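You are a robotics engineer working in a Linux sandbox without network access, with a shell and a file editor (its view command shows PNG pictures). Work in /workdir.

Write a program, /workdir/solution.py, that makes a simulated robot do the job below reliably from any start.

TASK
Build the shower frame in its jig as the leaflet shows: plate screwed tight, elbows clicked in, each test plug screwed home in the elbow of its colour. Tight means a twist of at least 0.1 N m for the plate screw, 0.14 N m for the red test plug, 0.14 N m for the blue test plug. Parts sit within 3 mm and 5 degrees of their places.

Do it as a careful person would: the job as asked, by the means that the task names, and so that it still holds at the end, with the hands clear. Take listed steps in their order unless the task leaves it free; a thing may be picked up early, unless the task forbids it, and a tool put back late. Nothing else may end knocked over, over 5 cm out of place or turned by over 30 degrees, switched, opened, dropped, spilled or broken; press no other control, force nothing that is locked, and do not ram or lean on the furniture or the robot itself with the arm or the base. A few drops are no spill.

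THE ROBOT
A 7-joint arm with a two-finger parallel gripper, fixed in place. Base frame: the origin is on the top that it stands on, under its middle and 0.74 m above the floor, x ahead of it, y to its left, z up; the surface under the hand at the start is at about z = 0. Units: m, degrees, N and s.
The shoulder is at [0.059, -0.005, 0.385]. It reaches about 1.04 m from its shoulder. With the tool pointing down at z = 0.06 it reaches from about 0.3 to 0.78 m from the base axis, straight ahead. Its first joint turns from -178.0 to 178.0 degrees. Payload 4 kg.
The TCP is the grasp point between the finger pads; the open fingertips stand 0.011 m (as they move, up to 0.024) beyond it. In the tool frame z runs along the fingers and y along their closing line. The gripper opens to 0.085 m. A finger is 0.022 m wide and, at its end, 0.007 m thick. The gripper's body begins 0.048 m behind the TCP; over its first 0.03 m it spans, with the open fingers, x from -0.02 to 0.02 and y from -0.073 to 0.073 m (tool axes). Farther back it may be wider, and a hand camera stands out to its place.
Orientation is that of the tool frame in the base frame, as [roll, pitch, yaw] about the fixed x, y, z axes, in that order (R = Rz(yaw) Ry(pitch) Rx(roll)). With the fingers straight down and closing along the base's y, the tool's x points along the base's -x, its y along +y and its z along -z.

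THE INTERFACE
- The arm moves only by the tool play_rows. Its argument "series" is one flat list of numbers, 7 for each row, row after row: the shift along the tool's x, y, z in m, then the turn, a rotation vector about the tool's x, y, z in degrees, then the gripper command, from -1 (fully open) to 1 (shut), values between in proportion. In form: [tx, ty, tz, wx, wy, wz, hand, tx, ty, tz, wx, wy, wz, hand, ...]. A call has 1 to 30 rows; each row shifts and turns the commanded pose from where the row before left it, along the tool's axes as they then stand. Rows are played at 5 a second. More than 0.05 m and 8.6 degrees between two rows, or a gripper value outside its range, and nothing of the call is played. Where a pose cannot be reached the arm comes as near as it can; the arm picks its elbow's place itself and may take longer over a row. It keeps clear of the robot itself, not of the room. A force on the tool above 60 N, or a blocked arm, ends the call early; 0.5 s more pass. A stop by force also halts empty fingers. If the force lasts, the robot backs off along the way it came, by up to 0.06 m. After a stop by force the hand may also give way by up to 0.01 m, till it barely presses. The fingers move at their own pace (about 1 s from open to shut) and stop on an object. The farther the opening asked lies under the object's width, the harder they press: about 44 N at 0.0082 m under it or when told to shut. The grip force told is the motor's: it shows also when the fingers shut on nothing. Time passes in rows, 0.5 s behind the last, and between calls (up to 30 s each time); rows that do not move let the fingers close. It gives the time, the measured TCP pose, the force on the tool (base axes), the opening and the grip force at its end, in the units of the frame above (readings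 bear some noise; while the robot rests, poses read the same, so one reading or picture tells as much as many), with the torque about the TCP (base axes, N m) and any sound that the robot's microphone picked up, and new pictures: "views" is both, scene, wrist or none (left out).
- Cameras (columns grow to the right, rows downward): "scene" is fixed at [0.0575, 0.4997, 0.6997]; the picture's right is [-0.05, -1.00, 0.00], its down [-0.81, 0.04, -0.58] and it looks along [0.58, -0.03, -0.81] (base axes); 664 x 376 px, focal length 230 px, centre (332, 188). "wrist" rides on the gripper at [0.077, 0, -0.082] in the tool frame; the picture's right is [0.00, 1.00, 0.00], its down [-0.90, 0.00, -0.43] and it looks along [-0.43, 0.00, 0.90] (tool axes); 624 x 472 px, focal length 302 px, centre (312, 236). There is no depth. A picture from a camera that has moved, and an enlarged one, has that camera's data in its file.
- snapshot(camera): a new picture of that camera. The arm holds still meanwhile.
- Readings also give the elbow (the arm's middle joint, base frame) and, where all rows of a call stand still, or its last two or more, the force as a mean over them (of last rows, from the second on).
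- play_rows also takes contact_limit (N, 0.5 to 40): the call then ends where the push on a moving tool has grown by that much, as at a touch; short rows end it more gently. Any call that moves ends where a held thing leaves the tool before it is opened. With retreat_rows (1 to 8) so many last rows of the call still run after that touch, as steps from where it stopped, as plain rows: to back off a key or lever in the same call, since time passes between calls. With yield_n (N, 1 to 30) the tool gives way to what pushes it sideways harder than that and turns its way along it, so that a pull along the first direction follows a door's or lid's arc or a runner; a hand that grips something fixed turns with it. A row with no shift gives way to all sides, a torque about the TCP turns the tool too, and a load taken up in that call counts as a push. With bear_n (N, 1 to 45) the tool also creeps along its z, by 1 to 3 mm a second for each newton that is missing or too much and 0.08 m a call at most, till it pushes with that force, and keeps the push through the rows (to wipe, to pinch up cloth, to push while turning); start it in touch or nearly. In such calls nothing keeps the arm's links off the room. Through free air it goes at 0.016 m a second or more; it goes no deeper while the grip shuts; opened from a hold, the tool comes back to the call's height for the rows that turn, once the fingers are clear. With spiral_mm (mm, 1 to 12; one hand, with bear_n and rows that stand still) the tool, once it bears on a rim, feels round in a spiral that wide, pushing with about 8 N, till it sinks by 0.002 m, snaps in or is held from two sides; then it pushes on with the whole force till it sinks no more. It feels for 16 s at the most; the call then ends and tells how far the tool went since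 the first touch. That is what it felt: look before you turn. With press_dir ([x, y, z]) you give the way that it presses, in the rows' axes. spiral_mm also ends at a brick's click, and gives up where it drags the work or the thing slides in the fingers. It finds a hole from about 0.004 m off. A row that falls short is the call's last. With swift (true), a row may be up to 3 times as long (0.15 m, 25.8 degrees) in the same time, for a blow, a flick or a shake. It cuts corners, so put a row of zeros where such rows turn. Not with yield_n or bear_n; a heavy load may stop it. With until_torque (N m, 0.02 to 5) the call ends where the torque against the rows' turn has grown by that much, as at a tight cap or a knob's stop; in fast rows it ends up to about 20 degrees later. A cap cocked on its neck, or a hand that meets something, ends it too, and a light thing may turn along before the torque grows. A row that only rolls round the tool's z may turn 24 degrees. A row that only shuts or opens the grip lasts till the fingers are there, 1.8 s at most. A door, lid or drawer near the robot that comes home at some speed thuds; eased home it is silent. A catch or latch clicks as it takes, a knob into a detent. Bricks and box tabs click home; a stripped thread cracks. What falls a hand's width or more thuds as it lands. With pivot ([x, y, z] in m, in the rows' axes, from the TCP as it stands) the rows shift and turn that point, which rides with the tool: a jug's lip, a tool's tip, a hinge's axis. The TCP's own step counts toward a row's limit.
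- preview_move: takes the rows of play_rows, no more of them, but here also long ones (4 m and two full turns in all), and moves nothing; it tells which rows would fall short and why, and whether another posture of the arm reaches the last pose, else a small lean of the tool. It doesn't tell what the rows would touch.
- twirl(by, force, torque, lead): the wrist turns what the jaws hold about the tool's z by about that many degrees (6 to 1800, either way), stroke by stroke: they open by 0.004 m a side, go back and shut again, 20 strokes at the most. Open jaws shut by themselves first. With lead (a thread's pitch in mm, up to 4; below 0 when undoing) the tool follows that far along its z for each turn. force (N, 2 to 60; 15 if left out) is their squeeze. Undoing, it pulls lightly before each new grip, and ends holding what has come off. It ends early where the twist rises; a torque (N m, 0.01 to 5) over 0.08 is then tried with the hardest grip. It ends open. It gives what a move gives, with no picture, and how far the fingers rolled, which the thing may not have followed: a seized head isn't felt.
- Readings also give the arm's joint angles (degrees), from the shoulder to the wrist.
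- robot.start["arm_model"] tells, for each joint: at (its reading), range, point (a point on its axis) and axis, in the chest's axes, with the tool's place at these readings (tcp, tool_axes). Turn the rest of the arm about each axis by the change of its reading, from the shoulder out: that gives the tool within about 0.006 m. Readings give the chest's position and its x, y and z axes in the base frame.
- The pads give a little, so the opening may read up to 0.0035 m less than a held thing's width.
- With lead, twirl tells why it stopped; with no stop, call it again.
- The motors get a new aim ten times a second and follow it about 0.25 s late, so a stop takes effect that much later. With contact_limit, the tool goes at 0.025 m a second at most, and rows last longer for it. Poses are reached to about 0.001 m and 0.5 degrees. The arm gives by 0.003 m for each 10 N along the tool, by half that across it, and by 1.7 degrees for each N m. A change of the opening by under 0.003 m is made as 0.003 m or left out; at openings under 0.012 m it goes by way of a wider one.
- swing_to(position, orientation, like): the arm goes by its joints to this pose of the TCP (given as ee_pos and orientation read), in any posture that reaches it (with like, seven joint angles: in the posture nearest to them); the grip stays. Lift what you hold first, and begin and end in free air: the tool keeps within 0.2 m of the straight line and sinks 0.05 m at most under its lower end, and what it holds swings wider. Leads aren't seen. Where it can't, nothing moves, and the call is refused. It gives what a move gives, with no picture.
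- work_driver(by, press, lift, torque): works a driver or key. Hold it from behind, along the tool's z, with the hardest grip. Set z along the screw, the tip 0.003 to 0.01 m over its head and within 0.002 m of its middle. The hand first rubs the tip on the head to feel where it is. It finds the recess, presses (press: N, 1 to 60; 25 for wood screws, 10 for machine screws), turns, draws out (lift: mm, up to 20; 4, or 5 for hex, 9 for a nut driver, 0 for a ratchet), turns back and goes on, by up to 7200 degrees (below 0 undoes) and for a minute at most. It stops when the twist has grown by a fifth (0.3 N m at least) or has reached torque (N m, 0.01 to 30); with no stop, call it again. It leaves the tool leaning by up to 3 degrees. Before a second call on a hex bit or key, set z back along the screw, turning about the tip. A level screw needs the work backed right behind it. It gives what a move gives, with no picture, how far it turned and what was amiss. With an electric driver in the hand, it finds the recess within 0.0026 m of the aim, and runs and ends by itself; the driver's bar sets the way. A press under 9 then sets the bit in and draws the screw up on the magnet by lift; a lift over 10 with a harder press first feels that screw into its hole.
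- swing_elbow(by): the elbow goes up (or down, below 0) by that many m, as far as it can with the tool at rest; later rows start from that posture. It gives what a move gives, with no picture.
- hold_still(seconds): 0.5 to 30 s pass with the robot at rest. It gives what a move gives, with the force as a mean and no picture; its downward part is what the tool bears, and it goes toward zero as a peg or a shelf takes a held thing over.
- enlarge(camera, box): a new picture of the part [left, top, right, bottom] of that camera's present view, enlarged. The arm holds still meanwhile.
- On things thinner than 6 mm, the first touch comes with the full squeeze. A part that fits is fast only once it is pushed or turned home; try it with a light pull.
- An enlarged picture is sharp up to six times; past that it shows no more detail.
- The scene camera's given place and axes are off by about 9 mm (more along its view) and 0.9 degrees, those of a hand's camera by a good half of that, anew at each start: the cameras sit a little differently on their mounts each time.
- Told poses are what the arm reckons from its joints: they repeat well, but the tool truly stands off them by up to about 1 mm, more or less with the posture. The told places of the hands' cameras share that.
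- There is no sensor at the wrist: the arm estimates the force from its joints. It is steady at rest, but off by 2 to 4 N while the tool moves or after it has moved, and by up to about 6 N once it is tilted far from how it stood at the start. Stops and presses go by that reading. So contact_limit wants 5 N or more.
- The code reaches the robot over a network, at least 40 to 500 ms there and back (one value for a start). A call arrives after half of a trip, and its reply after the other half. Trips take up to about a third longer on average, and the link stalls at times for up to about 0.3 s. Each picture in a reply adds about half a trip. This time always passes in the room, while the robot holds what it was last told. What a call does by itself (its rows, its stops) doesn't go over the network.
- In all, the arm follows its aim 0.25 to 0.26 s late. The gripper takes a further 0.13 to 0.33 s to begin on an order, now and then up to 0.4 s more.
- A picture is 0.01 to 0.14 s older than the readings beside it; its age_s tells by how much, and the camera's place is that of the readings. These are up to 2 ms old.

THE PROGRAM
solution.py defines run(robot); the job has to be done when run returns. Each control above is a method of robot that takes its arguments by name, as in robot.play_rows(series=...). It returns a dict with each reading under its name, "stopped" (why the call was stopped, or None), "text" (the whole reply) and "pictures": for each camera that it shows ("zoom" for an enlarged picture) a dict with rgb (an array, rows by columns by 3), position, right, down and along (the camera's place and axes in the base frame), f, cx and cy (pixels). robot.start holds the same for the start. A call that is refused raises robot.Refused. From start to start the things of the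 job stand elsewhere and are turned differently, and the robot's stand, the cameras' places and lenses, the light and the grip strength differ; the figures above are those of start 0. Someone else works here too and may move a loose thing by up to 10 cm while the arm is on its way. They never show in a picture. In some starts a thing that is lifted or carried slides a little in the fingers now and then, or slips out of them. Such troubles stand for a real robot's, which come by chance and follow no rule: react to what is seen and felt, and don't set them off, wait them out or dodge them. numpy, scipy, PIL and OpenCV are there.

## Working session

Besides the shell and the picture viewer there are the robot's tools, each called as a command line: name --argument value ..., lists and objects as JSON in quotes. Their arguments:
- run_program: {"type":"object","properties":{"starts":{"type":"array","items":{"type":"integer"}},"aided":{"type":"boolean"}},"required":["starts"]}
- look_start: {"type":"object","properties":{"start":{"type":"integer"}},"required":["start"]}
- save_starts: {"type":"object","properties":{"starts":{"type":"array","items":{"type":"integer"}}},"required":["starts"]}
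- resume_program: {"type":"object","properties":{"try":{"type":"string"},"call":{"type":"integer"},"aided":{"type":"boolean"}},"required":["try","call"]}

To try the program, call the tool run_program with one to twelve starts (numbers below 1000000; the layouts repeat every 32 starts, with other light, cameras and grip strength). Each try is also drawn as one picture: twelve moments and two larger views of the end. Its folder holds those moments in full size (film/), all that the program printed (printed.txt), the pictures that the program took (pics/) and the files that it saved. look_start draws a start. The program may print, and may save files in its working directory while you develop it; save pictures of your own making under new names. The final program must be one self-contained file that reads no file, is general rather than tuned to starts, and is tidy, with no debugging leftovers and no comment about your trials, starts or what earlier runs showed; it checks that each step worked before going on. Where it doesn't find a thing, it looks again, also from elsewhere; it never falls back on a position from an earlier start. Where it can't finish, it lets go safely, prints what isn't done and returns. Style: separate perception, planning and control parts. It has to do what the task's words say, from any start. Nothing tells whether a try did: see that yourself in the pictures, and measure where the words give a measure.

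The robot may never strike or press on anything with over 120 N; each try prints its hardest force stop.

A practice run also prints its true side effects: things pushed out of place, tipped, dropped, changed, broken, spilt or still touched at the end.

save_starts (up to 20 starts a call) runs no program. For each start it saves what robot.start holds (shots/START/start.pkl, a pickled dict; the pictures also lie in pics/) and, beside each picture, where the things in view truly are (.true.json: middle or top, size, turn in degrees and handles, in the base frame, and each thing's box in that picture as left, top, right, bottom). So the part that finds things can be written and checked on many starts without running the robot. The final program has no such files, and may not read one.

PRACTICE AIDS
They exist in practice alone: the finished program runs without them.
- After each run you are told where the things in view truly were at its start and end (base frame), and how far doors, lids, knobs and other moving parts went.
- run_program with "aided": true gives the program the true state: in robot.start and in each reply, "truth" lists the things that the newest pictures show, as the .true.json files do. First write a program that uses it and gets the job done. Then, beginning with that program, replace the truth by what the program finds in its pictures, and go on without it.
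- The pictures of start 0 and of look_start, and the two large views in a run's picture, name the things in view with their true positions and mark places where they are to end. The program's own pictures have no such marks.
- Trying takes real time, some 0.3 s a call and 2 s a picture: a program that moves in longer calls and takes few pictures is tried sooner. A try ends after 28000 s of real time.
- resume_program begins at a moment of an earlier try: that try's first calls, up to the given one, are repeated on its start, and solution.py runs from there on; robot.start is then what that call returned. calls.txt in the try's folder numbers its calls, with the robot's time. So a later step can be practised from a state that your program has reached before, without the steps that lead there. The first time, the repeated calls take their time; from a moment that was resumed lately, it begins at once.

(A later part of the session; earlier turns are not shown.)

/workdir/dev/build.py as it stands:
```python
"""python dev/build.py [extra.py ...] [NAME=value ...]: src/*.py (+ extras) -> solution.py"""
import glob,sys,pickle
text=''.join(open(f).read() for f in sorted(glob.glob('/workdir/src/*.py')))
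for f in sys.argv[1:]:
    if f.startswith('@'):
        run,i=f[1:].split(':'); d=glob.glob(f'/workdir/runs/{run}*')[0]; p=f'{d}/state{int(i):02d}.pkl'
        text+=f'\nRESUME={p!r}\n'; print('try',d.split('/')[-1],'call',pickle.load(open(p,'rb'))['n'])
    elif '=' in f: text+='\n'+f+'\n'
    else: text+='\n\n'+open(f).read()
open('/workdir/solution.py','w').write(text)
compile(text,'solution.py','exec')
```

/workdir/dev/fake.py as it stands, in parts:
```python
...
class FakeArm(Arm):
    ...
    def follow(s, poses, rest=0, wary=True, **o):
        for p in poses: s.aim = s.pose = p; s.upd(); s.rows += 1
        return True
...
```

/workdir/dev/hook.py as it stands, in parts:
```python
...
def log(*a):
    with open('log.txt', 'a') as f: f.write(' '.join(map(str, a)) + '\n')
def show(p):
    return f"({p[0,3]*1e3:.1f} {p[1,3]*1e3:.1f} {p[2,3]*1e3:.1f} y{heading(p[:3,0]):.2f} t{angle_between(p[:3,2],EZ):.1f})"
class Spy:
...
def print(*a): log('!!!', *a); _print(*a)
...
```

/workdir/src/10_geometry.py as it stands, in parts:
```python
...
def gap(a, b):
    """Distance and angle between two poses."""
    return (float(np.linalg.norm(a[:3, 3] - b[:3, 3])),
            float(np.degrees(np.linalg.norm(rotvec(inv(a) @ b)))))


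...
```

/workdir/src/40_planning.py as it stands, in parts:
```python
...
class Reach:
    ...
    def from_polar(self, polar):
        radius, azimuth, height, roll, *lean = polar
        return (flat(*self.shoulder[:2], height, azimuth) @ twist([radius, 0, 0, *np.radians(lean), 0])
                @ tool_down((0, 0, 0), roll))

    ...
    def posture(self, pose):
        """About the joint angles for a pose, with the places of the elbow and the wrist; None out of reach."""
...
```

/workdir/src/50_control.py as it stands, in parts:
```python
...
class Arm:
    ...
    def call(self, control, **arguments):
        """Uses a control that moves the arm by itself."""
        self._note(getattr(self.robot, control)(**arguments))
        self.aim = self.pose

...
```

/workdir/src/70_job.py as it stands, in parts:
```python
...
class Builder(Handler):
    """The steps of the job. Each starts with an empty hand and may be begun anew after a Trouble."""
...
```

run_program --starts '[117,118,119,120,121,122,123,124,125,126,127]' --aided true

```text
start 117: the program ran to its end; ended at 1703 s after 809 calls; force stops 0; side effects: none; picture: runs/036_start117/film.png
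truly, at the start (base frame, m): housed stud middle [0.594, 0.326, 0.032], turned -17.0 degrees; housed stud middle [0.216, -0.261, 0.032], turned -39.0 degrees; drilled noggin middle [0.58, 0.184, 0.016], turned -45.0 degrees; clip noggin middle [0.458, 0.197, 0.029], turned -42.0 degrees; mixer plate middle [0.497, -0.087, 0.01], turned -129.0 degrees; red elbow tail middle [-0.001, -0.243, 0.02], turned -135.0 degrees; red test plug middle [0.186, -0.36, 0.019], turned 105.0 degrees; plate screw middle [0.171, -0.418, 0.004], turned -175.0 degrees; blue elbow tail middle [0.083, -0.247, 0.02], turned -133.0 degrees; blue test plug middle [0.298, -0.253, 0.019], turned -37.0 degrees; leaflet middle [0.561, -0.264, 0.133], turned -135.0 degrees
truly, at the end (base frame, m): housed stud middle [0.422, 0.074, 0.047], turned -45.0 degrees; housed stud middle [0.231, -0.117, 0.047], turned -45.0 degrees; drilled noggin middle [0.369, -0.064, 0.062], turned 45.0 degrees; clip noggin middle [0.285, 0.021, 0.075], turned 45.0 degrees; mixer plate middle [0.37, -0.063, 0.088], turned -135.0 degrees; plate screw middle [0.351, -0.081, 0.075], turned 15.0 degrees; red elbow tail middle [0.366, 0.047, 0.101], turned -135.0 degrees; red test plug middle [0.423, -0.01, 0.129], turned 90.0 degrees; plate screw middle [0.387, -0.046, 0.075], turned 15.0 degrees; blue elbow tail middle [0.259, -0.059, 0.101], turned -135.0 degrees; blue test plug middle [0.317, -0.116, 0.129], turned 0.0 degrees; leaflet middle [0.561, -0.264, 0.133], turned -135.0 degrees
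drilled noggin on the studs: the drilled noggin has left the fingers
the red elbow isn't seen in its place: 3.6 mm, 0.5 degrees off
the blue elbow isn't seen in its place: 4.0 mm, 0.4 degrees off
BUILT

start 118: the program ran to its end; ended at 1599 s after 755 calls; force stops 1, the hardest at 60 N; side effects: none; picture: runs/036_start118/film.png
truly, at the start (base frame, m): housed stud middle [0.255, 0.508, 0.032], turned -1.0 degrees; housed stud middle [0.26, -0.167, 0.032], turned 7.0 degrees; drilled noggin middle [0.409, 0.371, 0.016], turned 9.0 degrees; clip noggin middle [0.247, 0.281, 0.029], turned 0.0 degrees; mixer plate middle [0.493, 0.132, 0.01], turned -89.0 degrees; plate screw middle [0.449, 0.001, 0.004], turned -53.0 degrees; red elbow tail middle [0.458, -0.362, 0.02], turned -180.0 degrees; red test plug middle [0.633, -0.233, 0.019], turned 53.0 degrees; plate screw middle [0.54, -0.198, 0.004], turned 17.0 degrees; blue elbow tail middle [0.281, -0.272, 0.02], turned -69.0 degrees; blue test plug middle [0.421, -0.198, 0.019], turned -16.0 degrees; leaflet middle [0.634, 0.065, 0.133], turned -90.0 degrees
truly, at the end (base frame, m): housed stud middle [0.296, 0.201, 0.047], turned 0.0 degrees; housed stud middle [0.295, -0.069, 0.047], turned 0.0 degrees; drilled noggin middle [0.355, 0.065, 0.062], turned 90.0 degrees; clip noggin middle [0.235, 0.066, 0.075], turned 90.0 degrees; mixer plate middle [0.356, 0.065, 0.087], turned -90.0 degrees; plate screw middle [0.355, 0.04, 0.075], turned -95.0 degrees; red elbow tail middle [0.276, 0.141, 0.101], turned -91.0 degrees; red test plug middle [0.356, 0.14, 0.129], turned 119.0 degrees; plate screw middle [0.356, 0.09, 0.075], turned -97.0 degrees; blue elbow tail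 middle [0.274, -0.009, 0.101], turned -91.0 degrees; blue test plug middle [0.355, -0.01, 0.129], turned -91.0 degrees; leaflet middle [0.634, 0.065, 0.133], turned -90.0 degrees
BUILT

start 119: the program ran to its end; ended at 386 s after 201 calls; force stops 0; side effects: none; picture: runs/036_start119/film.png
truly, at the start (base frame, m): housed stud middle [0.328, 0.612, 0.032], turned -109.0 degrees; housed stud middle [0.257, -0.125, 0.032], turned -1.0 degrees; drilled noggin middle [0.338, 0.444, 0.016], turned 1.0 degrees; clip noggin middle [0.294, 0.341, 0.029], turned 11.0 degrees; mixer plate middle [0.48, 0.152, 0.01], turned -89.0 degrees; red elbow tail middle [0.183, -0.269, 0.02], turned 96.0 degrees; red test plug middle [0.427, -0.083, 0.019], turned -160.0 degrees; plate screw middle [0.48, -0.145, 0.004], turned 14.0 degrees; blue elbow tail middle [0.305, -0.193, 0.02], turned -83.0 degrees; blue test plug middle [0.525, -0.18, 0.019], turned 81.0 degrees; leaflet middle [0.634, 0.115, 0.133], turned -90.0 degrees
truly, at the end (base frame, m): housed stud middle [0.296, 0.251, 0.047], turned -180.0 degrees; housed stud middle [0.296, -0.019, 0.047], turned 0.0 degrees; drilled noggin middle [0.356, 0.116, 0.062], turned 90.0 degrees; clip noggin middle [0.236, 0.116, 0.075], turned 90.0 degrees; mixer plate middle [0.356, 0.116, 0.088], turned -90.0 degrees; plate screw middle [0.481, -0.032, 0.016], turned -77.0 degrees; leaflet middle [0.634, 0.115, 0.133], turned -90.0 degrees
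first plate screw in its insert: the arm didn't get through: it fell short
first plate screw in its insert: the arm didn't get through: it fell short
first plate screw in its insert: the arm didn't get through: it fell short
first plate screw in its insert: the arm didn't get through: it fell short
first plate screw in its insert: the arm didn't get through: it fell short
first plate screw in its insert: the arm didn't get through: it fell short
first plate screw in its insert: the arm didn't get through: it fell short
<run_path>.Trouble: GAVE UP first plate screw in its insert

start 120: the program ran to its end; ended at 1822 s after 813 calls; force stops 1, the hardest at 60 N; side effects: none; picture: runs/036_start120/film.png
truly, at the start (base frame, m): housed stud middle [0.117, 0.359, 0.032], turned 94.0 degrees; housed stud middle [0.179, -0.271, 0.032], turned 3.0 degrees; drilled noggin middle [0.345, 0.309, 0.016], turned -7.0 degrees; clip noggin middle [0.269, 0.183, 0.029], turned -4.0 degrees; mixer plate middle [0.463, 0.006, 0.01], turned -86.0 degrees; plate screw middle [0.512, -0.222, 0.004], turned 47.0 degrees; red elbow tail middle [0.239, -0.417, 0.02], turned -93.0 degrees; red test plug middle [0.443, -0.28, 0.019], turned -61.0 degrees; plate screw middle [0.508, -0.261, 0.004], turned 159.0 degrees; blue elbow tail middle [0.287, -0.332, 0.02], turned -90.0 degrees; blue test plug middle [0.48, -0.346, 0.019], turned 44.0 degrees; orange screwdriver middle [0.42, -0.517, 0.015], turned -3.0 degrees
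truly, at the end (base frame, m): housed stud middle [0.295, 0.1, 0.047], turned 0.0 degrees; housed stud middle [0.296, -0.17, 0.047], turned 0.0 degrees; drilled noggin middle [0.356, -0.035, 0.062], turned -90.0 degrees; clip noggin middle [0.236, -0.035, 0.075], turned -90.0 degrees; mixer plate middle [0.356, -0.035, 0.088], turned -90.0 degrees; plate screw middle [0.356, -0.06, 0.075], turned -59.0 degrees; red elbow tail middle [0.275, 0.04, 0.101], turned -90.0 degrees; red test plug middle [0.356, 0.04, 0.129], turned -60.0 degrees; plate screw middle [0.356, -0.01, 0.075], turned -65.0 degrees; blue elbow tail middle [0.274, -0.11, 0.101], turned -90.0 degrees; blue test plug middle [0.355, -0.11, 0.129], turned 0.0 degrees; leaflet middle [0.635, -0.005, 0.133], turned -90.0 degrees
drilled noggin on the studs: the drilled noggin has left the fingers
BUILT

start 121: the program ran to its end; ended at 1409 s after 756 calls; force stops 0; side effects: none; picture: runs/036_start121/film.png
truly, at the start (base frame, m): housed stud middle [0.391, 0.689, 0.032], turned -123.0 degrees; housed stud middle [0.246, -0.01, 0.032], turned 0.0 degrees; drilled noggin middle [0.289, 0.538, 0.016], turned 1.0 degrees; clip noggin middle [0.167, 0.44, 0.029], turned -3.0 degrees; mixer plate middle [0.482, 0.336, 0.01], turned -95.0 degrees; red elbow tail middle [0.309, -0.169, 0.02], turned -88.0 degrees; red test plug middle [0.565, -0.067, 0.019], turned 81.0 degrees; blue elbow tail middle [0.268, -0.089, 0.02], turned -84.0 degrees; blue test plug middle [0.582, -0.185, 0.019], turned 16.0 degrees
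truly, at the end (base frame, m): housed stud middle [0.296, 0.35, 0.047], turned 180.0 degrees; housed stud middle [0.295, 0.08, 0.047], turned 0.0 degrees; drilled noggin middle [0.356, 0.214, 0.062], turned 90.0 degrees; clip noggin middle [0.236, 0.215, 0.075], turned 90.0 degrees; mixer plate middle [0.356, 0.214, 0.088], turned -91.0 degrees; plate screw middle [0.355, 0.189, 0.075], turned 26.0 degrees; red elbow tail middle [0.276, 0.289, 0.101], turned -90.0 degrees; red test plug middle [0.356, 0.289, 0.129], turned 0.0 degrees; plate screw middle [0.356, 0.239, 0.075], turned 44.0 degrees; blue elbow tail middle [0.274, 0.14, 0.101], turned -90.0 degrees; blue test plug middle [0.355, 0.139, 0.129], turned 0.0 degrees; leaflet middle [0.634, 0.215, 0.133], turned -90.0 degrees
mixer plate on the drilled noggin: the mixer plate stays 2 mm over its seat
BUILT

start 122: the program ran to its end; ended at 1661 s after 778 calls; force stops 0; side effects: none; picture: runs/036_start122/film.png
truly, at the start (base frame, m): housed stud middle [0.239, 0.38, 0.032], turned 9.0 degrees; housed stud middle [0.198, -0.271, 0.032], turned -10.0 degrees; drilled noggin middle [0.405, 0.283, 0.016], turned -2.0 degrees; clip noggin middle [0.289, 0.19, 0.029], turned 3.0 degrees; mixer plate middle [0.46, 0.033, 0.01], turned -84.0 degrees; plate screw middle [0.587, -0.288, 0.004], turned -13.0 degrees; red elbow tail middle [0.232, -0.417, 0.02], turned -99.0 degrees; red test plug middle [0.423, -0.296, 0.019], turned -16.0 degrees; plate screw middle [0.515, -0.187, 0.004], turned 3.0 degrees; blue elbow tail middle [0.286, -0.345, 0.02], turned -91.0 degrees; blue test plug middle [0.444, -0.39, 0.019], turned 80.0 degrees; orange screwdriver middle [0.269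, -0.509, 0.015], turned 8.0 degrees
truly, at the end (base frame, m): housed stud middle [0.296, 0.099, 0.047], turned 0.0 degrees; housed stud middle [0.295, -0.171, 0.047], turned 0.0 degrees; drilled noggin middle [0.356, -0.036, 0.062], turned -90.0 degrees; clip noggin middle [0.236, -0.036, 0.075], turned -90.0 degrees; mixer plate middle [0.356, -0.036, 0.088], turned -90.0 degrees; plate screw middle [0.356, -0.061, 0.075], turned -91.0 degrees; red elbow tail middle [0.275, 0.039, 0.101], turned -90.0 degrees; red test plug middle [0.356, 0.039, 0.129], turned 1.0 degrees; plate screw middle [0.356, -0.011, 0.075], turned -57.0 degrees; blue elbow tail middle [0.274, -0.111, 0.101], turned -90.0 degrees; blue test plug middle [0.355, -0.111, 0.129], turned 90.0 degrees; leaflet middle [0.637, -0.034, 0.133], turned -89.0 degrees
clip noggin on the studs: the fingers closed to 49 mm on the clip noggin
BUILT

start 123: the program ran to its end; ended at 1429 s after 744 calls; force stops 0; side effects: none; picture: runs/036_start123/film.png
truly, at the start (base frame, m): housed stud middle [0.199, 0.714, 0.032], turned -114.0 degrees; housed stud middle [0.294, -0.004, 0.032], turned -2.0 degrees; drilled noggin middle [0.241, 0.56, 0.016], turned -1.0 degrees; clip noggin middle [0.222, 0.427, 0.029], turned 8.0 degrees; mixer plate middle [0.477, 0.261, 0.01], turned -93.0 degrees; plate screw middle [0.441, 0.077, 0.004], turned -152.0 degrees; red elbow tail middle [0.279, -0.154, 0.02], turned -104.0 degrees; red test plug middle [0.283, -0.071, 0.019], turned 168.0 degrees; blue elbow tail middle [0.513, -0.25, 0.02], turned 80.0 degrees; blue test plug middle [0.444, -0.164, 0.019], turned 125.0 degrees; leaflet middle [0.631, 0.21, 0.133],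 turned -90.0 degrees
truly, at the end (base frame, m): housed stud middle [0.296, 0.351, 0.047], turned -180.0 degrees; housed stud middle [0.295, 0.081, 0.047], turned 0.0 degrees; drilled noggin middle [0.355, 0.216, 0.062], turned 90.0 degrees; clip noggin middle [0.236, 0.216, 0.075], turned 90.0 degrees; mixer plate middle [0.356, 0.215, 0.088], turned -90.0 degrees; plate screw middle [0.355, 0.191, 0.075], turned 26.0 degrees; red elbow tail middle [0.275, 0.291, 0.101], turned -90.0 degrees; red test plug middle [0.356, 0.29, 0.129], turned 150.0 degrees; plate screw middle [0.355, 0.241, 0.075], turned 27.0 degrees; blue elbow tail middle [0.274, 0.141, 0.101], turned -90.0 degrees; blue test plug middle [0.355, 0.14, 0.129], turned 120.0 degrees; leaflet middle [0.631, 0.21, 0.133], turned -90.0 degrees
BUILT

start 124: the program ran to its end; ended at 1451 s after 759 calls; force stops 0; side effects: none; picture: runs/036_start124/film.png
truly, at the start (base frame, m): housed stud middle [0.311, 0.581, 0.032], turned 39.0 degrees; housed stud middle [0.579, -0.234, 0.032], turned 71.0 degrees; drilled noggin middle [0.441, 0.437, 0.016], turned 177.0 degrees; clip noggin middle [0.313, 0.343, 0.029], turned -5.0 degrees; mixer plate middle [0.473, 0.183, 0.01], turned -97.0 degrees; plate screw middle [0.367, -0.21, 0.004], turned -45.0 degrees; red elbow tail middle [0.216, -0.279, 0.02], turned -90.0 degrees; red test plug middle [0.474, -0.136, 0.019], turned 145.0 degrees; plate screw middle [0.403, -0.106, 0.004], turned -42.0 degrees; blue elbow tail middle [0.181, -0.174, 0.02], turned -99.0 degrees; blue test plug middle [0.35, -0.113, 0.019], turned -51.0 degrees; leaflet middle [0.634, 0.115, 0.133], turned -90.0 degrees
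truly, at the end (base frame, m): housed stud middle [0.296, 0.251, 0.047], turned 0.0 degrees; housed stud middle [0.296, -0.019, 0.047], turned -180.0 degrees; drilled noggin middle [0.356, 0.116, 0.062], turned -90.0 degrees; clip noggin middle [0.236, 0.115, 0.075], turned 90.0 degrees; mixer plate middle [0.356, 0.116, 0.087], turned -90.0 degrees; plate screw middle [0.356, 0.141, 0.075], turned -94.0 degrees; red elbow tail middle [0.275, 0.19, 0.101], turned -90.0 degrees; red test plug middle [0.356, 0.191, 0.129], turned 149.0 degrees; plate screw middle [0.356, 0.091, 0.075], turned -61.0 degrees; blue elbow tail middle [0.274, 0.041, 0.101], turned -91.0 degrees; blue test plug middle [0.355, 0.04, 0.129], turned -61.0 degrees; leaflet middle [0.634, 0.115, 0.133], turned -90.0 degrees
BUILT

start 125: the program ran to its end; ended at 1574 s after 859 calls; force stops 0; side effects: none; picture: runs/036_start125/film.png
truly, at the start (base frame, m): housed stud middle [0.382, 0.621, 0.032], turned -53.0 degrees; housed stud middle [0.346, -0.118, 0.032], turned 8.0 degrees; drilled noggin middle [0.255, 0.437, 0.016], turned 11.0 degrees; clip noggin middle [0.351, 0.333, 0.029], turned -3.0 degrees; mixer plate middle [0.468, 0.171, 0.01], turned -83.0 degrees; plate screw middle [0.509, 0.006, 0.004], turned 101.0 degrees; red elbow tail middle [0.278, -0.257, 0.02], turned -95.0 degrees; red test plug middle [0.43, -0.197, 0.019], turned -55.0 degrees; plate screw middle [0.484, -0.099, 0.004], turned -74.0 degrees; blue elbow tail middle [0.269, -0.195, 0.02], turned -90.0 degrees; blue test plug middle [0.467, -0.258, 0.019], turned 169.0 degrees; leaflet middle [0.634, 0.115, 0.133], turned -90.0 degrees
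truly, at the end (base frame, m): housed stud middle [0.296, 0.249, 0.047], turned 180.0 degrees; housed stud middle [0.295, -0.02, 0.047], turned 0.0 degrees; drilled noggin middle [0.356, 0.114, 0.062], turned 90.0 degrees; clip noggin middle [0.236, 0.115, 0.075], turned -90.0 degrees; mixer plate middle [0.355, 0.113, 0.088], turned -90.0 degrees; plate screw middle [0.356, 0.139, 0.075], turned -90.0 degrees; red elbow tail middle [0.274, 0.189, 0.101], turned -91.0 degrees; red test plug middle [0.355, 0.188, 0.129], turned -29.0 degrees; plate screw middle [0.356, 0.089, 0.075], turned -88.0 degrees; blue elbow tail middle [0.274, 0.04, 0.101], turned -91.0 degrees; blue test plug middle [0.355, 0.038, 0.129], turned -180.0 degrees; leaflet middle [0.634, 0.115, 0.133], turned -90.0 degrees
drilled noggin on the studs: the drilled noggin doesn't sit in its place
drilled noggin on the studs: the drilled noggin doesn't sit in its place
BUILT

start 126: the program ran to its end; ended at 1395 s after 758 calls; force stops 0; side effects: none; picture: runs/036_start126/film.png
truly, at the start (base frame, m): housed stud middle [0.581, 0.378, 0.032], turned 94.0 degrees; housed stud middle [0.199, -0.229, 0.032], turned -35.0 degrees; drilled noggin middle [0.568, 0.201, 0.016], turned -44.0 degrees; clip noggin middle [0.459, 0.199, 0.029], turned -49.0 degrees; mixer plate middle [0.502, -0.097, 0.01], turned -132.0 degrees; plate screw middle [0.137, -0.393, 0.004], turned -93.0 degrees; red elbow tail middle [0.01, -0.257, 0.02], turned -136.0 degrees; red test plug middle [0.244, -0.384, 0.019], turned 26.0 degrees; plate screw middle [0.181, -0.331, 0.004], turned 176.0 degrees; blue elbow tail middle [0.074, -0.227, 0.02], turned -127.0 degrees; blue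 test plug middle [0.233, -0.478, 0.019], turned 47.0 degrees; orange screwdriver middle [0.027, -0.37, 0.015], turned -51.0 degrees; leaflet middle [0.568, -0.252, 0.133], turned -135.0 degrees
truly, at the end (base frame, m): housed stud middle [0.422, 0.074, 0.047], turned -45.0 degrees; housed stud middle [0.231, -0.116, 0.047], turned -45.0 degrees; drilled noggin middle [0.369, -0.063, 0.062], turned 45.0 degrees; clip noggin middle [0.283, 0.021, 0.075], turned 45.0 degrees; mixer plate middle [0.368, -0.063, 0.088], turned -135.0 degrees; plate screw middle [0.351, -0.081, 0.075], turned -20.0 degrees; red elbow tail middle [0.363, 0.048, 0.101], turned -135.0 degrees; red test plug middle [0.421, -0.009, 0.129], turned 89.0 degrees; plate screw middle [0.387, -0.046, 0.075], turned 19.0 degrees; blue elbow tail middle [0.258, -0.059, 0.101], turned -135.0 degrees; blue test plug middle [0.315, -0.116, 0.129], turned 90.0 degrees; leaflet middle [0.568, -0.252, 0.133], turned -135.0 degrees
BUILT

start 127: the program ran to its end; ended at 1703 s after 774 calls; force stops 0; side effects: none; picture: runs/036_start127/film.png
truly, at the start (base frame, m): housed stud middle [0.306, 0.624, 0.032], turned 21.0 degrees; housed stud middle [0.276, -0.068, 0.032], turned -11.0 degrees; drilled noggin middle [0.348, 0.501, 0.016], turned 1.0 degrees; clip noggin middle [0.347, 0.418, 0.029], turned 1.0 degrees; mixer plate middle [0.488, 0.236, 0.01], turned -90.0 degrees; red elbow tail middle [0.34, -0.208, 0.02], turned 85.0 degrees; red test plug middle [0.512, -0.113, 0.019], turned 162.0 degrees; plate screw middle [0.466, -0.039, 0.004], turned 72.0 degrees; blue elbow tail middle [0.269, -0.145, 0.02], turned -90.0 degrees; blue test plug middle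 [0.588, -0.189, 0.019], turned 51.0 degrees; leaflet middle [0.634, 0.165, 0.133], turned -90.0 degrees
truly, at the end (base frame, m): housed stud middle [0.296, 0.301, 0.047], turned 0.0 degrees; housed stud middle [0.295, 0.031, 0.047], turned 0.0 degrees; drilled noggin middle [0.355, 0.166, 0.062], turned 90.0 degrees; clip noggin middle [0.235, 0.166, 0.075], turned 90.0 degrees; mixer plate middle [0.356, 0.167, 0.087], turned -91.0 degrees; plate screw middle [0.355, 0.191, 0.075], turned 62.0 degrees; red elbow tail middle [0.276, 0.241, 0.101], turned -90.0 degrees; red test plug middle [0.357, 0.242, 0.129], turned -180.0 degrees; plate screw middle [0.355, 0.141, 0.075], turned 61.0 degrees; blue elbow tail middle [0.274, 0.091, 0.101], turned -90.0 degrees; blue test plug middle [0.355, 0.092, 0.129], turned 0.0 degrees; leaflet middle [0.634, 0.165, 0.133], turned -90.0 degrees
right stud in the jig: the second stud has left the fingers
BUILT
```

```bash
cd /workdir; dev/R 036; dev/L 036_start119 6 zz x | grep -B9 -m1 '!!!' | cut -c1-420; dev/L 036_start119 6 zz x | tail -n 30 | grep -m3 '#'| cut -c1-300; for r in 118 120; do dev/L 036_start$r 1 | grep -B5 -A5 "60 N" | cut -c1-210; grep -B200 "60 N" runs/036_start$r/log.txt | grep === | tail -1; done
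```

```text
036_start117 28 26 24 59 24 24 61 49 48 53 3 68 49 33 33 20 86 20 93  cpu 85 sounds: snap snap 
036_start118 25 44 25 26 26 24 46 60 48 53 3 77 49 33 34 22 66 20 66  cpu 83 sounds: snap snap pop snap 
036_start119 25 24 24 27 25 24  cpu 28 sounds: 
036_start120 27 24 26 47 25 23 64 63 54 59 3 78 44 33 33 22 84 20 76  cpu 75 sounds: snap snap 
036_start121 25 24 24 25 23 53 46 60 54 53 14 50 49 34 33 20 66 20 75  cpu 72 sounds: snap snap 
036_start122 27 24 24 26 46 23 60 56 54 53 3 50 55 35 34 20 84 21 75  cpu 85 sounds: snap snap 
036_start123 25 24 24 25 26 23 45 71 54 53 3 50 49 34 37 21 77 20 75  cpu 72 sounds: snap snap 
036_start124 27 26 24 26 41 23 47 62 54 53 3 56 56 34 36 22 66 20 75  cpu 69 sounds: snap snap pop snap 
036_start125 26 25 24 91 26 24 61 64 61 53 14 60 69 32 34 20 69 20 78  cpu 94 sounds: snap snap 
036_start126 29 24 38 25 23 24 62 63 54 53 14 50 49 34 34 21 66 21 66  cpu 77 sounds: snap snap 
036_start127 25 48 24 25 26 24 59 60 54 53 3 57 49 33 33 22 75 21 75  cpu 74 sounds: snap snap pop snap 
  #169 p 4  t348.6 [488.4,-46.3,49.5] [179.1,32.9,-60.1] F[-0.2,2.1,-2.4] T[-0.11,0.14,0.06] w10.4 g39 q[9,78,58,84,112,-93,-174] ez0.47
  #170 p 8 {cl6} t351.0 [489.0,-46.2,41.9] [179.1,32.9,-60.1] F[-0.3,1.6,-1.8] T[-0.04,0.05,0.15] w10.4 g39 q[9,79,58,84,112,-93,-174] ez0.46 stopped in row 8: contact
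  #171 p 1  t352.3 [489.1,-46.1,41.9] [179.1,32.9,-60.1] F[-0.1,1.6,-2.2] T[-0.03,0.04,0.16] w18.4 g0 q[9,79,58,84,112,-93,-174] ez0.46
  #172 p 6  t354.2 [489.4,-46.1,91.7] [179.1,32.9,-60.1] F[0.3,1.6,-2.4] T[-0.17,0.15,-0.09] w18.4 g0 q[10,73,60,85,115,-96,-175] ez0.50
  #173 p 1  t356.2 [489.2,-46.2,91.2] [179.1,32.9,-60.1] F[0.3,1.7,-2.5] T[-0.15,0.17,-0.07] w85.2 g0 q[10,73,60,85,115,-96,-175] ez0.50
  #174 swing_elbow 0 {'by': 0.10149057249802573} t357.2 [489.2,-46.2,91.3] [179.1,32.9,-60.1] F[0.3,1.6,-2.3] T[-0.16,0.16,-0.08] w85.2 g0 q[10,73,60,85,115,-96,-175] ez0.50 out of reach,approached as far as the arm can: row 1
  #175 p 14  t359.8 [424.4,68.7,161.5] [174.6,13.8,-64.8] F[0.3,0.6,-1.3] T[-0.05,0.22,0.12] w85.2 g0 q[46,88,106,112,104,-118,-175] ez0.39 out of reach,approached as far as the arm can: row 9 (row 9: joint 6,7 at its end (1 is at the shoulder); short by 0.037 m and 5.0 degrees)
  #176 p 7  t360.9 [416.0,75.1,167.7] [175.1,12.2,-65.3] F[-1.0,1.6,-0.9] T[-0.1,-0.03,0.16] w85.2 g0 q[49,88,107,114,105,-117,-176] ez0.40 out of reach,approached as far as the arm can: row 2 (row 2: joint 6,7 at its end (1 is at the shoulder); short by 0.024 m and 4.0 degrees)
  #177 p 7  t362.1 [407.9,81.6,171.9] [175.4,11.0,-65.2] F[-1.3,1.5,-0.5] T[-0.03,-0.13,0.11] w85.2 g0 q[51,88,109,116,106,-117,-176] ez0.39 out of reach,approached as far as the arm can: row 2 (row 2: joint 6,7 at its end (1 is at the shoulder); short by 0.022 m and 3.0 degrees)
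!!! first plate screw in its insert: the arm didn't get through: it fell short
  #186 swing_elbow 0 {'by': 0.3780505685737867} t371.4 [375.1,103.1,192.7] [178.5,5.4,-65.4] F[-1.8,0.8,-1.5] T[-0.05,-0.26,0.12] w85.2 g0 q[59,89,118,124,110,-117,-175] ez0.39 out of reach,approached as far as the arm can: row 1
  #187 p 6  t372.3 [372.0,104.8,195.1] [178.6,5.4,-65.4] F[-0.7,1.3,-1.1] T[-0.05,-0.08,0.11] w85.2 g0 q[60,88,118,125,110,-117,-175] ez0.39 out of reach,approached as far as the arm can: row 1 (row 1: joint 6,7 at its end (1 is at the shoulder); short by 0.004 m and 1.0 degrees)
  #188 p 5  t373.2 [370.8,104.9,195.9] [178.7,4.8,-65.7] F[-0.9,0.8,-1.0] T[-0.06,-0.09,0.16] w85.2 g0 q[60,88,119,125,111,-117,-176] ez0.39 out of reach,approached as far as the arm can: row 1 (row 1: joint 6,7 at its end (1 is at the shoulder); short by 0.008 m and 1.0 degrees)
  #409 p 7  t895.3 [354.4,91.2,105.6] [179.9,0.1,127.3] F[-0.2,-0.7,-0.7] w14.9 g0
 fit70 refit first plate screw s0.75 n216 (354.5 90.8 81.3 y-89.86 t0.0) d[-0.12  0.05 -0.21][0. 0. 0.]
  same False
  #411 p 4  t897.6 [354.7,91.1,106.6] [179.9,0.1,127.1] F[-0.4,-0.8,-0.6] w14.9 g0
  #412 p 1  t899.3 [354.6,91.1,106.5] [179.9,0.1,127.1] F[-0.5,-0.9,-0.5] w10.6 g66
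  #413 p 9  t901.6 [355.9,91.3,109.0] [179.9,0.2,40.9] F[-0.7,-1.2,-0.5] w0.0 g53 stopped in row 8: the force on the tool passed its limit at 60 N (the readings are from after the stop); the commanded pose is n
  #414 p 5  t903.4 [356.0,91.4,114.0] [179.8,0.2,41.0] F[-0.7,-0.5,0.5] w0.0 g53
  #415 p 1  t905.1 [355.7,91.4,113.8] [179.9,0.2,41.1] F[-0.7,-0.4,0.4] w14.9 g0
  #416 p 5  t907.1 [356.0,91.3,113.5] [-179.7,-0.1,127.3] F[-0.7,-0.8,-0.1] w14.9 g0
 fit71 refit first plate screw s0.72 n215 (354.7 90.6 81.6 y-89.86 t0.0) d[0.21 0.23 0.29][0. 0. 0.]
  same False
=== 11 first plate screw tight (call 380, cpu 70)
  #445 p 7  t1034.4 [355.1,-9.2,105.3] [-179.8,-0.2,108.2] F[1.3,0.5,0.4] w14.7 g0
 fit74 refit first plate screw s0.78 n217 (354.5 -8.7 81.2 y-89.86 t0.0) d[ 0.35 -0.38  0.17][0. 0. 0.]
  same False
  #447 p 4  t1037.0 [355.3,-9.1,105.4] [-179.9,-0.2,108.3] F[1.4,1.0,0.2] w14.7 g0
  #448 p 1  t1038.7 [354.9,-9.3,106.7] [-179.9,-0.2,108.3] F[2.5,0.7,2.6] w10.2 g46
  #449 p 9  t1040.2 [354.1,-8.9,109.0] [-179.8,-0.1,101.1] F[1.3,0.6,0.1] w0.0 g38 stopped in row 2: the force on the tool passed its limit at 60 N (the readings are from after the stop); the commanded pose is 
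  #450 p 5  t1042.5 [354.9,-8.8,113.0] [-179.8,-0.1,101.2] F[0.6,1.1,0.5] w0.0 g38
  #451 p 1  t1044.1 [354.7,-8.7,113.0] [-179.8,-0.1,101.2] F[0.7,1.1,0.5] w14.7 g0
  #452 p 2  t1045.5 [354.7,-8.6,113.0] [-179.8,-0.2,108.4] F[0.2,1.4,0.7] w14.7 g0
 fit75 refit first plate screw s0.70 n217 (354.6 -8.5 81.0 y-89.86 t0.0) d[-0.11  0.09 -0.26][0. 0. 0.]
  same True
=== 11 first plate screw tight (call 415, cpu 63)
```

```bash
cd /workdir && dev/L 036_start119 5 c170 x | grep '#' | sed 's/ F\[.*\] w/ w/; s/ t[0-9.]* / /; s/{.*}//' | awk 'NR%2==0 || NR>24' | cut -c1-130; python - <<'E'
import glob,re,numpy as np
for f in sorted(glob.glob('/workdir/runs/03[346]_*/log.txt')):
    Q=np.array([eval(m) for m in re.findall(r' q(\[.*?\])',open(f).read())]); t=open(f).read()
    if len(Q)>100: print(f.split('/')[-2],'|q3|max',abs(Q[:,2]).max(),'|q5|',abs(Q[:,4]).max(),'q6',Q[:,5].min(),Q[:,5].max(),'|q7|',abs(Q[:,6]).max(),'q4',Q[:,3].min(),Q[:,3].max(),'swings',t.count('swing_elbow'),'short',t.count('out of reach'))
E
```

```text
  #128 p 1  [475.4,164.4,158.3] [179.9,-0.1,90.5] w68.4 g0 q[-16,59,-67,104,62,63,16] ez0.61
  #130 p 10  [480.7,151.4,46.4] [-179.9,0.0,90.5] w68.4 g0 q[12,52,-12,106,24,24,50] ez0.64
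  #133 p 7  [480.1,151.4,24.0] [-179.9,0.0,90.6] w68.4 g0 q[13,55,-10,106,24,21,49] ez0.63
  #135 p 5  [480.4,151.8,36.2] [-179.9,0.1,90.6] w52.0 g38 q[12,54,-11,106,24,23,50] ez0.64
  #139 p 7  [356.5,115.2,122.2] [179.8,0.1,90.1] w52.0 g38 q[12,35,-12,130,25,17,44] ez0.73
  #142 p 6  [356.3,115.5,102.3] [-180.0,0.1,90.1] w52.0 g39 q[14,38,-9,131,26,13,43] ez0.72
  #144 p 6  [356.5,115.3,150.4] [179.8,0.0,90.1] w62.4 g0 q[8,30,-17,129,22,23,46] ez0.75
  #146 p 7  [351.2,108.2,243.9] [180.0,0.0,81.5] w85.2 g0 q[0,16,-24,124,10,41,50] ez0.79
  #150 p 18  [427.5,-274.6,75.0] [179.9,0.3,-37.6] w85.2 g0 q[-36,48,1,104,-1,28,0] ez0.66
  #154 p 18  [373.5,-303.4,95.1] [-179.9,-42.1,7.6] w85.2 g0 q[-104,66,-45,124,39,-2,51] ez0.56
  #157 swing_elbow 0  [373.6,-303.4,95.2] [-179.9,-42.1,7.7] w21.6 g0 q[-79,54,-10,124,83,-34,-2] ez0.63
  #160 p 4  [433.6,-299.1,47.4] [179.9,-45.8,7.2] w21.6 g0 q[-73,64,-10,119,69,-38,8] ez0.57
  #161 p 6  [433.2,-299.8,28.4] [179.9,-45.8,7.1] w21.6 g0 q[-72,67,-10,118,68,-39,10] ez0.55
  #162 p 7  [433.3,-300.2,24.9] [179.9,-45.8,7.1] w21.6 g0 q[-72,67,-10,118,68,-39,11] ez0.55 stopped in row 7: contact
  #163 p 1  [433.8,-300.0,25.1] [179.8,-45.8,7.7] w10.4 g38 q[-72,67,-10,118,68,-39,10] ez0.55
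  #164 p 5  [433.7,-300.0,36.5] [179.8,-45.8,7.7] w10.4 g39 q[-73,65,-10,118,69,-38,9] ez0.56
  #166 p 28  [489.1,-46.7,51.4] [179.1,32.9,-60.1] w10.4 g38 q[9,78,58,84,112,-94,-174] ez0.47
  #168 p 4  [489.3,-46.7,49.5] [179.1,32.9,-60.1] w10.4 g39 q[9,78,58,84,112,-93,-174] ez0.47
  #169 p 4  [488.4,-46.3,49.5] [179.1,32.9,-60.1] w10.4 g39 q[9,78,58,84,112,-93,-174] ez0.47
033_start100 |q3|max 64 |q5| 42 q6 4 71 |q7| 121 q4 39 140 swings 0 short 0
033_start101 |q3|max 66 |q5| 78 q6 -9 72 |q7| 160 q4 60 140 swings 2 short 0
033_start102 |q3|max 67 |q5| 76 q6 17 76 |q7| 138 q4 27 138 swings 1 short 0
033_start103 |q3|max 59 |q5| 76 q6 -71 78 |q7| 146 q4 38 140 swings 2 short 0
033_start104 |q3|max 55 |q5| 71 q6 7 87 |q7| 139 q4 24 140 swings 1 short 0
033_start105 |q3|max 72 |q5| 63 q6 -57 79 |q7| 145 q4 15 141 swings 3 short 0
033_start106 |q3|max 70 |q5| 70 q6 -81 74 |q7| 144 q4 62 140 swings 2 short 0
033_start107 |q3|max 71 |q5| 77 q6 -80 77 |q7| 154 q4 56 140 swings 3 short 0
033_start111 |q3|max 74 |q5| 109 q6 5 86 |q7| 175 q4 69 143 swings 5 short 0
034_start112 |q3|max 59 |q5| 55 q6 -36 79 |q7| 138 q4 28 139 swings 2 short 0
034_start113 |q3|max 72 |q5| 83 q6 -12 81 |q7| 151 q4 41 140 swings 3 short 1
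034_start114 |q3|max 78 |q5| 64 q6 -12 88 |q7| 167 q4 34 138 swings 5 short 0
034_start115 |q3|max 73 |q5| 109 q6 -49 99 |q7| 155 q4 18 142 swings 3 short 0
034_start116 |q3|max 82 |q5| 52 q6 8 91 |q7| 138 q4 34 140 swings 4 short 0
036_start117 |q3|max 89 |q5| 66 q6 -70 85 |q7| 171 q4 57 140 swings 4 short 0
036_start118 |q3|max 82 |q5| 80 q6 -72 91 |q7| 151 q4 59 140 swings 3 short 0
036_start119 |q3|max 122 |q5| 115 q6 -118 91 |q7| 176 q4 39 139 swings 9 short 28
036_start120 |q3|max 96 |q5| 77 q6 -72 88 |q7| 140 q4 59 141 swings 5 short 0
036_start121 |q3|max 75 |q5| 70 q6 -6 80 |q7| 155 q4 36 139 swings 3 short 0
036_start122 |q3|max 91 |q5| 76 q6 -74 97 |q7| 129 q4 58 141 swings 3 short 0
036_start123 |q3|max 75 |q5| 68 q6 9 86 |q7| 146 q4 51 140 swings 1 short 0
036_start124 |q3|max 80 |q5| 98 q6 -71 88 |q7| 168 q4 54 139 swings 7 short 0
036_start125 |q3|max 72 |q5| 87 q6 -5 82 |q7| 148 q4 31 139 swings 5 short 0
036_start126 |q3|max 95 |q5| 59 q6 -30 87 |q7| 128 q4 34 141 swings 2 short 0
036_start127 |q3|max 64 |q5| 64 q6 -36 85 |q7| 140 q4 35 140 swings 1 short 0
```

```bash
cd /workdir && cat > dev/e16.py <<'E'
def run(robot):
    spy = Spy(robot); b = B[0] = Builder(spy); arm = b.arm
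    log(robot.start['arm_model']['range'], np.round(robot.start['arm_model']['point'], 3).tolist())
    for pol in ([0.36, 10, 0.36, 0, 0, 0], [0.36, 60, 0.3, 60, 0, 0], [0.4, -10, 0.3, -60, 0, 0], [0.4, -30, 0.25, -60, 20, -45], [0.42, -10, 0.25, 20, 30, 35],
                [0.42, -10, 0.25, 20, 30, 35], [0.42, -5, 0.26, 20, 30, 35], [0.36, 85, 0.3, 100, 0, 0], [0.36, -60, 0.3, -100, 0, 0]):
        p = b.reach.from_polar(pol); q = b.reach.posture(p)[0]
        log('goal', show(p), q.round())
        try:
            arm.call('swing_to', position=[float(v) for v in p[:3, 3]], orientation=[float(v) for v in Rotation.from_matrix(p[:3, :3]).as_euler('xyz', degrees=True)], like=[float(v) for v in q])
            log('   off', gap(arm.pose, p)); arm.follow([], rest=2); log('   off', gap(arm.pose, p))
        except robot.Refused as e: log('refused', e)
E
python dev/build.py dev/hook.py dev/e16.py
```

```text
(no output)
```

run_program --starts '[0]'

```text
start 0: the program crashed; ended at 21 s after 6 calls; force stops 0; side effects: none; picture: runs/037_start0/film.png
truly, at the start (base frame, m): housed stud middle [0.274, 0.603, 0.032], turned -19.0 degrees; housed stud middle [0.362, -0.053, 0.032], turned -180.0 degrees; drilled noggin middle [0.423, 0.498, 0.016], turned 1.0 degrees; clip noggin middle [0.234, 0.396, 0.029], turned 174.0 degrees; mixer plate middle [0.467, 0.235, 0.01], turned -97.0 degrees; plate screw middle [0.569, -0.085, 0.004], turned -20.0 degrees; red elbow tail middle [0.206, -0.218, 0.02], turned -88.0 degrees; red test plug middle [0.39, -0.211, 0.019], turned -92.0 degrees; plate screw middle [0.429, -0.133, 0.004], turned -22.0 degrees; blue elbow tail middle [0.214, -0.143, 0.02], turned -99.0 degrees; blue test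 plug middle [0.475, -0.167, 0.019], turned -16.0 degrees; leaflet middle [0.623, 0.16, 0.133], turned -90.0 degrees
truly, at the end (base frame, m): housed stud middle [0.274, 0.603, 0.032], turned -19.0 degrees; housed stud middle [0.362, -0.053, 0.032], turned -180.0 degrees; drilled noggin middle [0.423, 0.498, 0.016], turned 1.0 degrees; clip noggin middle [0.234, 0.396, 0.029], turned 174.0 degrees; mixer plate middle [0.467, 0.235, 0.01], turned -97.0 degrees; plate screw middle [0.569, -0.085, 0.004], turned -20.0 degrees; red elbow tail middle [0.206, -0.218, 0.02], turned -88.0 degrees; red test plug middle [0.39, -0.211, 0.019], turned -92.0 degrees; plate screw middle [0.429, -0.133, 0.004], turned -22.0 degrees; blue elbow tail middle [0.214, -0.143, 0.02], turned -99.0 degrees; blue test plug middle [0.475, -0.167, 0.019], turned -16.0 degrees; leaflet middle [0.623, 0.16, 0.133], turned -90.0 degrees; orange screwdriver middle [0.403, -0.315, 0.015], turned 5.0 degrees
Traceback (most recent call last):
  File "solution.py", line 2364, in run
    p = b.reach.from_polar(pol); q = b.reach.posture(p)[0]
                                     ~~~~~~~~~~~~~~~~~~^^^
TypeError: 'NoneType' object is not subscriptable
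```

```bash
cd /workdir && cut -c1-260 runs/037_start0/log.txt | sed "s/{'pos.*}//; s/ F\[.*\] w/ w/"
```

```text
[[-175.0, 175.0], [-126.0, 126.0], [-175.0, 175.0], [2.0, 145.0], [-175.0, 175.0], [-117.0, 117.0], [-175.0, 175.0]] [[0.06, 0.0, -0.128], [0.059, -0.005, 0.0], [0.148, -0.028, 0.19], [0.234, -0.038, 0.381], [0.368, 0.09, 0.284], [0.437, 0.152, 0.233], [0.437,
goal (414.5 62.5 360.0 y10.00 t180.0) [ 10.  10.   0. 104.   0.  66.  -0.]
  #1 swing_to 0 {'position': [0.4145307910843949, 0.06251334396009492, 0.36], 'orientation': [180.0, 0.0, 9.99999999999999], 'like': [10.000000000000005, 10.064802120470592, 0.0, 104.28601408944856, 1.4210854715202004e-14, 65.64918379008085, -4.422013261116981
   off (0.0005147790630128152, 0.10000000000000785)
  #2 play_rows 2  t8.7 [415.0, 62.6, 360.0] [-179.9, 0.0, 10.1] w85.1 g0 q[9, 10, -1, 104, 0, 66, 0] ez0.80
   off (0.00047714387320318426, 0.14142134726243666)
goal (240.0 311.8 300.0 y120.00 t180.0) [ 60.  14.   0. 111.  -0.  54.  60.]
  #3 swing_to 0  
   off (0.0006506103778010569, 0.36055500081779857)
  #4 play_rows 2  t13.4 [239.7, 311.7, 300.0] [179.7, -0.1, 120.1] w85.1 g0 q[61, 14, 1, 112, 0, 54, 61] ez0.79
   off (0.0003078653620353351, 0.3315834614261565)
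goal (453.9 -69.5 300.0 y-70.00 t180.0) [-10.  19.   0. 104.  -0.  57. -60.]
  #5 swing_to 0  t20.2 [454.2
   off (0.0004178796023140656, 1.4368434095211274e-14)
  #6 play_rows 2  t21.2 [454.0, -69.6, 300.1] [-180.0, 0.0, -69.9] w85.1 g0 q[-10, 19, 1, 104, 0, 57, -59] ez0.78
   off (0.0001889922150192046, 0.09999999999999405)
```

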